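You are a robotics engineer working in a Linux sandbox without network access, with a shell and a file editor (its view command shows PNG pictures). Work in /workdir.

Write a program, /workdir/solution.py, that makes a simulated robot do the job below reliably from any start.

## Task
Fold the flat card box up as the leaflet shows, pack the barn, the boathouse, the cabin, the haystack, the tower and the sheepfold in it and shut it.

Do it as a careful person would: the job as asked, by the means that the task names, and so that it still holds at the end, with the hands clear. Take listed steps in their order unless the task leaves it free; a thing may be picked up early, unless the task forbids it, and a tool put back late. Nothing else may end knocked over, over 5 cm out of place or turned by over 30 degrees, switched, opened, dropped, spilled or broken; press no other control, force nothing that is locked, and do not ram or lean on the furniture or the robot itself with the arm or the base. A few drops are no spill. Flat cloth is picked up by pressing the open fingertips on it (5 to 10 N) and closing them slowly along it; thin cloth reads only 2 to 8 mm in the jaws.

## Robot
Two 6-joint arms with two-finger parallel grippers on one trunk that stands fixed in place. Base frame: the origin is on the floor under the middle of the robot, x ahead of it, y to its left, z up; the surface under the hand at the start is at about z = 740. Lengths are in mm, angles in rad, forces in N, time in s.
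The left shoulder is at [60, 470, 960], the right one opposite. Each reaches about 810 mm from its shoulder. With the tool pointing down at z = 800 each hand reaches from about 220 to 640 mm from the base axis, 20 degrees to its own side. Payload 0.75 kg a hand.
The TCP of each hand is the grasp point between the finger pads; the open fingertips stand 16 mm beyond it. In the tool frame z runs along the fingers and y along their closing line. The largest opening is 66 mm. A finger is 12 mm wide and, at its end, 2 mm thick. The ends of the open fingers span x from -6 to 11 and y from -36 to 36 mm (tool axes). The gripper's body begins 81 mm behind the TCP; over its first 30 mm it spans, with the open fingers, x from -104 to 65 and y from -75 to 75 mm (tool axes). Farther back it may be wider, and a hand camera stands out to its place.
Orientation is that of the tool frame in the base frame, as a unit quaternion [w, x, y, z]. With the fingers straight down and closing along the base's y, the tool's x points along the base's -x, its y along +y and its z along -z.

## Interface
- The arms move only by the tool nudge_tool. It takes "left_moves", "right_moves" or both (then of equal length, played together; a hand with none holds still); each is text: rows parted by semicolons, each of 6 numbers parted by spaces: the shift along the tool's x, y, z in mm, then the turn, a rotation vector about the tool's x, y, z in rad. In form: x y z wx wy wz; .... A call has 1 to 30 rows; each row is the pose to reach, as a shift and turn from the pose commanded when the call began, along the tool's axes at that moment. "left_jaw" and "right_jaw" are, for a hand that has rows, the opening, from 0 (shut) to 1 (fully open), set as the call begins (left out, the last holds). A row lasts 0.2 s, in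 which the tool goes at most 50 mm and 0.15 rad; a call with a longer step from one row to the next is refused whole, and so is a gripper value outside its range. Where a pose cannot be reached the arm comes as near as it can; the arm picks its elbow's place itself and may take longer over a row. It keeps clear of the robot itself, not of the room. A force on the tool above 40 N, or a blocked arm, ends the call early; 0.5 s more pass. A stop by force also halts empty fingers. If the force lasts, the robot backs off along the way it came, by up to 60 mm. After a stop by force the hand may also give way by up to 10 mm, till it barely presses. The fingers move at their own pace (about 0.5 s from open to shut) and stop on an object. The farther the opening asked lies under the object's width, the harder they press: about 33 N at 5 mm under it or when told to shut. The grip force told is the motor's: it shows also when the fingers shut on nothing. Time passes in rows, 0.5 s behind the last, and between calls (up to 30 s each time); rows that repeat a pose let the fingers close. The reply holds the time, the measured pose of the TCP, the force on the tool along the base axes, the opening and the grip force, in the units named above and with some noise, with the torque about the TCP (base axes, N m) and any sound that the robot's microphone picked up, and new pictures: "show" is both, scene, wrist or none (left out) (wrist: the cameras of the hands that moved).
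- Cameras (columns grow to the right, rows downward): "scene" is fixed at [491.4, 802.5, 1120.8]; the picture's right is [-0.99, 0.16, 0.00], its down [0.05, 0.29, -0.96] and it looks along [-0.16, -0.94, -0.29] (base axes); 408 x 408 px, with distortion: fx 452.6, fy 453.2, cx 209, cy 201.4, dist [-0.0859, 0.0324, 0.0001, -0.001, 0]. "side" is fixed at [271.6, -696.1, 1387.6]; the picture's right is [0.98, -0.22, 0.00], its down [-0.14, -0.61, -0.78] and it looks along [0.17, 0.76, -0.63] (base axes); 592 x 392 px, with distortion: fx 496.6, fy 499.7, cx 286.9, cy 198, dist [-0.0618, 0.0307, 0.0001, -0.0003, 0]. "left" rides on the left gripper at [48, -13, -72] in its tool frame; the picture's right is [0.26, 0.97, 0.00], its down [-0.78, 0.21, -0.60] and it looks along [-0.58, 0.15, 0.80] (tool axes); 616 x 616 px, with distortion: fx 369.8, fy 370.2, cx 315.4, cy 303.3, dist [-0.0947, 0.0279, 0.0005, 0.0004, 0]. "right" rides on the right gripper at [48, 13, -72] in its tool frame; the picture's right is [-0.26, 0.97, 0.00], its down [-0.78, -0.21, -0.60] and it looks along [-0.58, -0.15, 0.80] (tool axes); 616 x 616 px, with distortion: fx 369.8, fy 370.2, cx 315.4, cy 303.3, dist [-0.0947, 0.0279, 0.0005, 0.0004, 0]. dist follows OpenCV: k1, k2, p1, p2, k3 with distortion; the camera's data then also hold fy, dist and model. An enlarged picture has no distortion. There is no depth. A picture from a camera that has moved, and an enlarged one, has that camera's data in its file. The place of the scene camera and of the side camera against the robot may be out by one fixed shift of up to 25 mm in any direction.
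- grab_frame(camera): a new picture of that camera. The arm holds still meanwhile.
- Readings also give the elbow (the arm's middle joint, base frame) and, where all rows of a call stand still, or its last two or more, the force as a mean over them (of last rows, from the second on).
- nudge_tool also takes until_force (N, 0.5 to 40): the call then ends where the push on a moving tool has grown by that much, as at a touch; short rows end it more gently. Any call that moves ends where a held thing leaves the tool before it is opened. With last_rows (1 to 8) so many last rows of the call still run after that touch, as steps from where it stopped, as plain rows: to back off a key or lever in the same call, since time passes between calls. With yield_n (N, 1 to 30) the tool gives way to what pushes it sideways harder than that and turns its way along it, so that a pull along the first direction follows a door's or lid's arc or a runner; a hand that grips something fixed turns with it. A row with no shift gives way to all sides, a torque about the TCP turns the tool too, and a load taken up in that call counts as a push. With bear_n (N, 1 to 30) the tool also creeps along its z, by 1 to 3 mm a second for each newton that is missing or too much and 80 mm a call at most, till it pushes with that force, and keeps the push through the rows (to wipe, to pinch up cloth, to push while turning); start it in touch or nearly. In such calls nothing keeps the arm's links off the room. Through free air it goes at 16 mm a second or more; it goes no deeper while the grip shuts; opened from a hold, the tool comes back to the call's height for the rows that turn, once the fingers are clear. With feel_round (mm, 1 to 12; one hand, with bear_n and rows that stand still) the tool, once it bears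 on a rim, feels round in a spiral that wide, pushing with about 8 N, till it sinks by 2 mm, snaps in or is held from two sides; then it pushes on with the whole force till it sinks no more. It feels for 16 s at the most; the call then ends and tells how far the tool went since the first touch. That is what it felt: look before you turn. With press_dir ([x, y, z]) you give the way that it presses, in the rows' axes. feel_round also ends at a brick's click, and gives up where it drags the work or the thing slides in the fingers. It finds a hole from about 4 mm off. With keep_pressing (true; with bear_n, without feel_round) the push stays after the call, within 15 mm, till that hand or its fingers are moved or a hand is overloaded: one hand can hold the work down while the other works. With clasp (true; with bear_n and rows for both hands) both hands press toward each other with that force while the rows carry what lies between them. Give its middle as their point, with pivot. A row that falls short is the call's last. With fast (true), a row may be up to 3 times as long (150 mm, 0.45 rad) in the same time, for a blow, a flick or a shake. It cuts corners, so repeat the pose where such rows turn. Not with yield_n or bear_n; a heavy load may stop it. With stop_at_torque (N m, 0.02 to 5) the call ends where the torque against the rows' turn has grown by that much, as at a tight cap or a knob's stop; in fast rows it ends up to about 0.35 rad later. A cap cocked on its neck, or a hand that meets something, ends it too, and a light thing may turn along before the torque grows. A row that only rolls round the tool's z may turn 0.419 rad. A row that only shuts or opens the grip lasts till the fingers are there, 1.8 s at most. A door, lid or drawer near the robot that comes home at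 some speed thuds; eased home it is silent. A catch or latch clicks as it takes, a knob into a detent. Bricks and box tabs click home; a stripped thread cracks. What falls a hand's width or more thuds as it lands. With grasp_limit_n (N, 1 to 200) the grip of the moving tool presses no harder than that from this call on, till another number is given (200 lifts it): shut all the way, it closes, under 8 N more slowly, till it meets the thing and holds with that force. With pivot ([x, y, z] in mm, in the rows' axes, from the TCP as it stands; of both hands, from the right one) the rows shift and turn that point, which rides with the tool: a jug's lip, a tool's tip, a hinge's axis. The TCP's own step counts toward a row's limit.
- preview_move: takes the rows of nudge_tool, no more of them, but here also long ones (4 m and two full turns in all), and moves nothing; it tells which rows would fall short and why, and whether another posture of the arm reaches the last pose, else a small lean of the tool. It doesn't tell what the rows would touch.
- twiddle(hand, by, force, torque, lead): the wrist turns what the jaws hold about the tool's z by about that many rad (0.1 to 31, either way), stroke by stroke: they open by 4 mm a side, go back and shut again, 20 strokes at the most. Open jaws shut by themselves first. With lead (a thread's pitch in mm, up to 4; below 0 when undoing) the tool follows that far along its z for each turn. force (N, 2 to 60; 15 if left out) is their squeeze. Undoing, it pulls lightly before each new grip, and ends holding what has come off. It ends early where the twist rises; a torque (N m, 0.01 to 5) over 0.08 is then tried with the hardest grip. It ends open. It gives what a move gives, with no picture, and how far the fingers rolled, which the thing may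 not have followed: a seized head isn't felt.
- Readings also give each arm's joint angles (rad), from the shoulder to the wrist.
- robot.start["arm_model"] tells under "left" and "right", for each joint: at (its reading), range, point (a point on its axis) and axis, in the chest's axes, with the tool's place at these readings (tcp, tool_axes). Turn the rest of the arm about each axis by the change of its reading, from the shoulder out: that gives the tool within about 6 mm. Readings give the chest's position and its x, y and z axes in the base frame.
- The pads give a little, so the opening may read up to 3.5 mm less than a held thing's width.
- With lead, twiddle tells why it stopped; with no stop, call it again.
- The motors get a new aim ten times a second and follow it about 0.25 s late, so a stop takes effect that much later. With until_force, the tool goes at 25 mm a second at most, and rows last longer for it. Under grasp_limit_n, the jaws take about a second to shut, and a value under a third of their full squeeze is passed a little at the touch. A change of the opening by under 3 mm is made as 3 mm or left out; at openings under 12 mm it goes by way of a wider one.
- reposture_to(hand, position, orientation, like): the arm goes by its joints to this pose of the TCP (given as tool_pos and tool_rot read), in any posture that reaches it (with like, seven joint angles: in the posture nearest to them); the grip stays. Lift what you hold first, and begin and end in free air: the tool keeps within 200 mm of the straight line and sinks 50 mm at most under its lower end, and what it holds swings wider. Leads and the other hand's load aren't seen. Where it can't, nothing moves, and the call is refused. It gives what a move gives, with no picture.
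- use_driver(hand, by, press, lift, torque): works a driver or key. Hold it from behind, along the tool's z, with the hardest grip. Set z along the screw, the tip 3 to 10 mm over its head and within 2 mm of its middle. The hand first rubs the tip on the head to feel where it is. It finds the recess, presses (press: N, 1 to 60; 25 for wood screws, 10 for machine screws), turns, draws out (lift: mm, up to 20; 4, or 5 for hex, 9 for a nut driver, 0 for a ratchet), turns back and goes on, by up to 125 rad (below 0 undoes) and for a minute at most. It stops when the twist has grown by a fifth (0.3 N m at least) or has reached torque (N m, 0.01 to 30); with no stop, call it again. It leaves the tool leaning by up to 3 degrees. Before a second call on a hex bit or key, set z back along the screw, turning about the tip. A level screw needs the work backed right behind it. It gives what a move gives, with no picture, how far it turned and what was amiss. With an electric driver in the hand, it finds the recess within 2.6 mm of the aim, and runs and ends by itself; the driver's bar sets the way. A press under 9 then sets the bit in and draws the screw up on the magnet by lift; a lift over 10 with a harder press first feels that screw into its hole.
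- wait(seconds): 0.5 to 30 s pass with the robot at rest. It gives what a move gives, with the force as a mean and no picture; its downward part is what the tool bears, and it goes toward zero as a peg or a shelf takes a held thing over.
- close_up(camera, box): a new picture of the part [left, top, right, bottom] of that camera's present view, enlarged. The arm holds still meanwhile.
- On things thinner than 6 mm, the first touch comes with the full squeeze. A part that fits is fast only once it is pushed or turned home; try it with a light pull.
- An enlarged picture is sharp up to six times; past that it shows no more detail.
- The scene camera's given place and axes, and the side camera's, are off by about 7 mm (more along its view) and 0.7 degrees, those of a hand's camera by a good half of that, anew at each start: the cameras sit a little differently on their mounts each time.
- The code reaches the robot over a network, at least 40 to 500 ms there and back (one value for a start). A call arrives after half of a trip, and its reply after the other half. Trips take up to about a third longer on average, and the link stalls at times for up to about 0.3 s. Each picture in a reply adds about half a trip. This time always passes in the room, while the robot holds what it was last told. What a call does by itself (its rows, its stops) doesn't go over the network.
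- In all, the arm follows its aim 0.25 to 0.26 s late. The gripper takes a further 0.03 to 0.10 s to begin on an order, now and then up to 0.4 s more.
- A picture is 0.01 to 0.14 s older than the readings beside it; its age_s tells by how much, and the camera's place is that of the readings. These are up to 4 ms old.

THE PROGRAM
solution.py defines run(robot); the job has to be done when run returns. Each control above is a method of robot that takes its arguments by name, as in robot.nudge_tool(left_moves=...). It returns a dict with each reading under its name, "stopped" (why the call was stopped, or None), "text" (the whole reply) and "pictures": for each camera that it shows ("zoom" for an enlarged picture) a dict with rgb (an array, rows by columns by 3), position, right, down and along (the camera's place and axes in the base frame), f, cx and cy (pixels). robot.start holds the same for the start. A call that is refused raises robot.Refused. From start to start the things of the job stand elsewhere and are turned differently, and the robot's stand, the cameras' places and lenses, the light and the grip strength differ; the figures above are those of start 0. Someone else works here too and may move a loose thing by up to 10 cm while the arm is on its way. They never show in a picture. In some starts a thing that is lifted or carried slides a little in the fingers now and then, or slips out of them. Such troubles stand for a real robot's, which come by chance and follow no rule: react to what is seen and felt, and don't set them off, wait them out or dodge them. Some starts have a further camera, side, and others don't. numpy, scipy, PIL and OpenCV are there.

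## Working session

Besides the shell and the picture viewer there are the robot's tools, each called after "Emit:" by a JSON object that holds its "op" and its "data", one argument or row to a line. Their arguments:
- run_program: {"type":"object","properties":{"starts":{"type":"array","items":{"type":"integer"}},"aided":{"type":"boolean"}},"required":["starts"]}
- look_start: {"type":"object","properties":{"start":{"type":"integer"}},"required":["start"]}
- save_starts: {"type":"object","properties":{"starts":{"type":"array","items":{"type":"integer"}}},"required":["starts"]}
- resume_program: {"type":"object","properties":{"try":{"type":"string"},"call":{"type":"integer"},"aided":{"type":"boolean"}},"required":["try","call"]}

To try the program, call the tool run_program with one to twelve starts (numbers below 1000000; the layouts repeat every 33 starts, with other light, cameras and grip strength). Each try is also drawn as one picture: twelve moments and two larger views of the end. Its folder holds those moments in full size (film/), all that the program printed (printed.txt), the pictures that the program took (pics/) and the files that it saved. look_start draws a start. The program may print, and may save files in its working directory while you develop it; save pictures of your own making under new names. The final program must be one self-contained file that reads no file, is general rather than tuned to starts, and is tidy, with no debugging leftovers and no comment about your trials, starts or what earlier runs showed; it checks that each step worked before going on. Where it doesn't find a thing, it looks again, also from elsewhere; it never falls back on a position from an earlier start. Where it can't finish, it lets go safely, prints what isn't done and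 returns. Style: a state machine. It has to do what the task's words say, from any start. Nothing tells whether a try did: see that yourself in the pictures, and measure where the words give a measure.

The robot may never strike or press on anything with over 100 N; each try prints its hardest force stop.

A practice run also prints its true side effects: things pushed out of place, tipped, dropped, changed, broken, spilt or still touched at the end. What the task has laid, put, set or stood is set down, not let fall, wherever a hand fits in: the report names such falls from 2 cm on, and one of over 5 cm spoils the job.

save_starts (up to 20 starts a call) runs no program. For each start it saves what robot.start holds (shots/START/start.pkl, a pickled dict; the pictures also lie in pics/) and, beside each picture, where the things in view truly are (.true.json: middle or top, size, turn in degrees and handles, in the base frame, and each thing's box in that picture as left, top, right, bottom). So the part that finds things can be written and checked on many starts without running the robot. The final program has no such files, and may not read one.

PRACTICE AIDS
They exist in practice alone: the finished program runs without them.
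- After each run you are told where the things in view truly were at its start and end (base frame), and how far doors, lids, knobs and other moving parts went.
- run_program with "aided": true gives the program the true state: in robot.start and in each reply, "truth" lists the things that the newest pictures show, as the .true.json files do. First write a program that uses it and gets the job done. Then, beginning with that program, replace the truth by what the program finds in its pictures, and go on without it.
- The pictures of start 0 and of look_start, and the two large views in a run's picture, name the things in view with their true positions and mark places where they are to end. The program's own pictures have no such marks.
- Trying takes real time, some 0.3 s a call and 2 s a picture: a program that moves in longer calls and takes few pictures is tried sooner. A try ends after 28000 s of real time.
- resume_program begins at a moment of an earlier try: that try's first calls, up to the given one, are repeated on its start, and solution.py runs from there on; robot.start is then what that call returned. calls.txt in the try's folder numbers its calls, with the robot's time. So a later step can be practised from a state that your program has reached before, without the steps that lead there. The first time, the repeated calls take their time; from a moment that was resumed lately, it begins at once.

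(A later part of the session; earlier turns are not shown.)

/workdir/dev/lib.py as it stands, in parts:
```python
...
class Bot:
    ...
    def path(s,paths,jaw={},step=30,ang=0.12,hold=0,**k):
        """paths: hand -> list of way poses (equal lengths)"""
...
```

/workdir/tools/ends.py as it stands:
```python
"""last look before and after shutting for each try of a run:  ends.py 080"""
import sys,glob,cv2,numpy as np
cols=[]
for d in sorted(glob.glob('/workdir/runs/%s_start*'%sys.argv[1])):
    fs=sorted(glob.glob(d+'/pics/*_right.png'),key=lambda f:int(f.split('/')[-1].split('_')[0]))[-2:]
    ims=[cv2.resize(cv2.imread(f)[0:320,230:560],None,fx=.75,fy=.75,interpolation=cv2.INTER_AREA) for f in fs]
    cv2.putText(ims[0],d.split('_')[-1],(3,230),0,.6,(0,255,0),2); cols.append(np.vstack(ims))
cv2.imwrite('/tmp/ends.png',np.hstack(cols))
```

```bash
cd /workdir; python3 tools/ends.py 083; cmp solution.py final/v3.py && cmp solution.py runs/083_start160/solution.py && echo same; grep -nE "open\(|pickle|truth|RESUME|HOOK|imread|imwrite|import " solution.py; cat runs/08[0-3]_start*/printed.txt | sort | uniq -c
python3 - <<'E'
import glob,os
for d in sorted(glob.glob('/workdir/runs/08[0-3]_start*')):
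    ns={}
    for f in glob.glob(d+'/pics/*t.png'):
        n,h=os.path.basename(f)[:-4].split('_'); ns.setdefault(int(n),[]).append(h)
    k=sorted(ns)
    # packing starts at the first run of five two-hand looks in a row
    i=next(i for i in range(12,len(k)) if all(len(ns[n])==2 for n in k[i:i+5]) and k[i+4]-k[i]<=10)
    print(os.path.basename(d),''.join('B' if len(ns[n])==2 else ns[n][0][0] for n in k[i:]))
E
```

```text
same
6:import re
7:from collections import Counter, namedtuple
9:import cv2
10:import numpy as np
11:from scipy.spatial import cKDTree
12:from scipy.spatial.transform import Rotation
     24 The box is folded, packed and shut.
080_start132 BBBBBrBBlBBlBBlBBrBBrBBB
080_start133 BBBBBrBBBBBBBBrBBlBBlBBrBBrBBrBBB
080_start134 BBBBBrBBBBBBBBBrBBrBBlBBlBBlBBB
080_start135 BBBBBrBBrBBlBBlBBrBBlBBB
080_start139 BBBBBrBBrBBlBBrBBrBBlBBB
080_start196 BBBBBrBBlBBrBBlBBlBBrBBB
081_start141 BBBBBlBBlBBlBBrBBlBBlBBB
081_start143 BBBBBrBBlBBBBBBBBrBBrBBrBBlBBlBBB
081_start144 BBBBBrBBlBBrBBlBBlBBrBBB
081_start145 BBBBBlBBrBBlBBrBBrBBlBBB
081_start147 BBBBBrBBrBBlBBrBBrBBlBBB
081_start148 BBBBBlBBlBBrBBrBBrBBlBBB
082_start149 BBBBBrBBlBBlBBrBBrBBrBBB
082_start150 BBBBBrBBrBBrBBlBBrBBrBBB
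082_start153 BBBBBrBBlBBlBBlBBrBBrBBB
082_start156 BBBBBrBBrBBrBBlBBlBBrBBB
082_start157 BBBBBlBBlBBBBBBBBlBBrBBrBBlBBlBBB
082_start159 BBBBBrBBlBBlBBlBBlBBrBBB
083_start160 BBBBBrBBlBBrBBlBBlBBlBBB
083_start161 BBBBBrBBlBBrBBlBBlBBlBBB
083_start162 BBBBBrBBrBBlBBrBBlBBlBBB
083_start164 BBBBBrBBrBBrBBlBBlBBlBBB
083_start171 BBBBBrBBlBBrBBlBBlBBrBBB
083_start187 BBBBBlBBlBBrBBrBBlBBrBBB
```

View /tmp/ends.png

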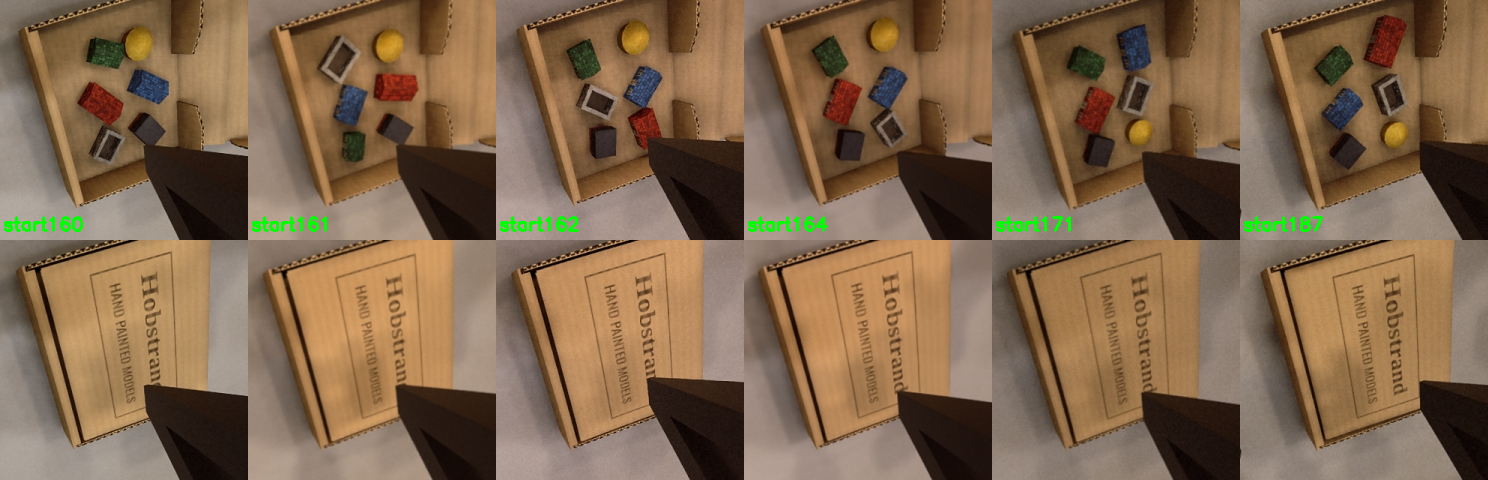

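```bash
cd /workdir && python3 - <<'E'
import glob,os,cv2,numpy as np
rows=[]
for d,off in (('080_start133',5),('080_start134',5),('082_start157',8)):
    d='/workdir/runs/'+d; ns={}
    for f in glob.glob(d+'/pics/*t.png'):
        n,h=os.path.basename(f)[:-4].split('_'); ns.setdefault(int(n),[]).append(h)
    k=sorted(ns); i=next(i for i in range(12,len(k)) if all(len(ns[n])==2 for n in k[i:i+5]) and k[i+4]-k[i]<=10)
    j=i+off; h=ns[k[j]][0]; nxt=next(n for n in k[j+1:] if len(ns[n])==1)
    picks=[(k[i],h),(k[j],h),(k[j+1],h),(k[j+2],h),(nxt,ns[nxt][0])]; print(d,picks)
    ims=[]
    for n,hh in picks:
        im=cv2.resize(cv2.imread('%s/pics/%03d_%s.png'%(d,n,hh))[:480],None,fx=.5,fy=.5,interpolation=cv2.INTER_AREA)
        cv2.putText(im,'%s %d %s'%(d[-3:],n,hh),(3,232),0,.55,(0,255,0),2); ims.append(im)
    rows.append(np.hstack(ims))
cv2.imwrite('/tmp/m1.png',np.vstack(rows))
E
```

```text
/workdir/runs/080_start133 [(354, 'right'), (368, 'right'), (372, 'right'), (374, 'right'), (392, 'right')]
/workdir/runs/080_start134 [(337, 'right'), (351, 'right'), (355, 'right'), (367, 'right'), (388, 'right')]
/workdir/runs/082_start157 [(357, 'left'), (391, 'left'), (398, 'left'), (400, 'left'), (418, 'left')]
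```

View /tmp/m1.png

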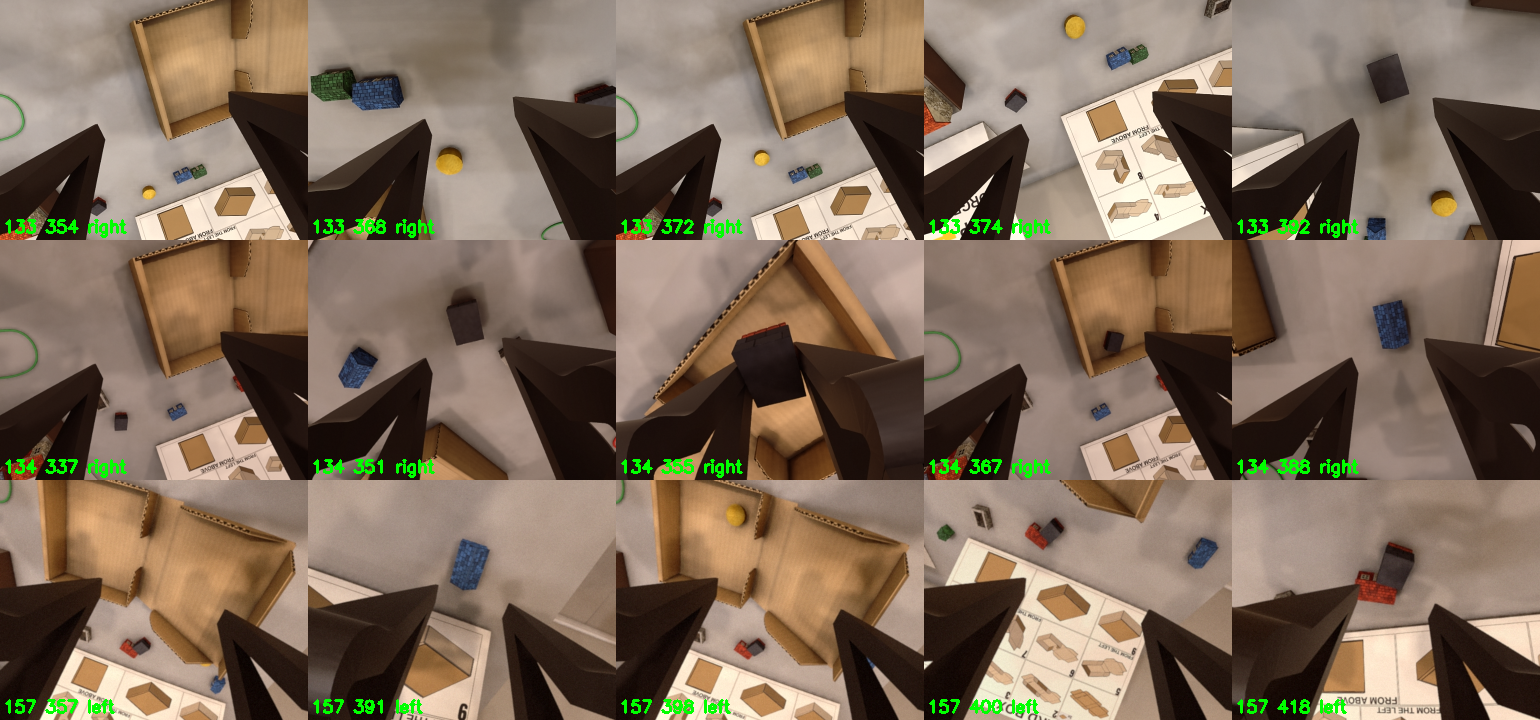

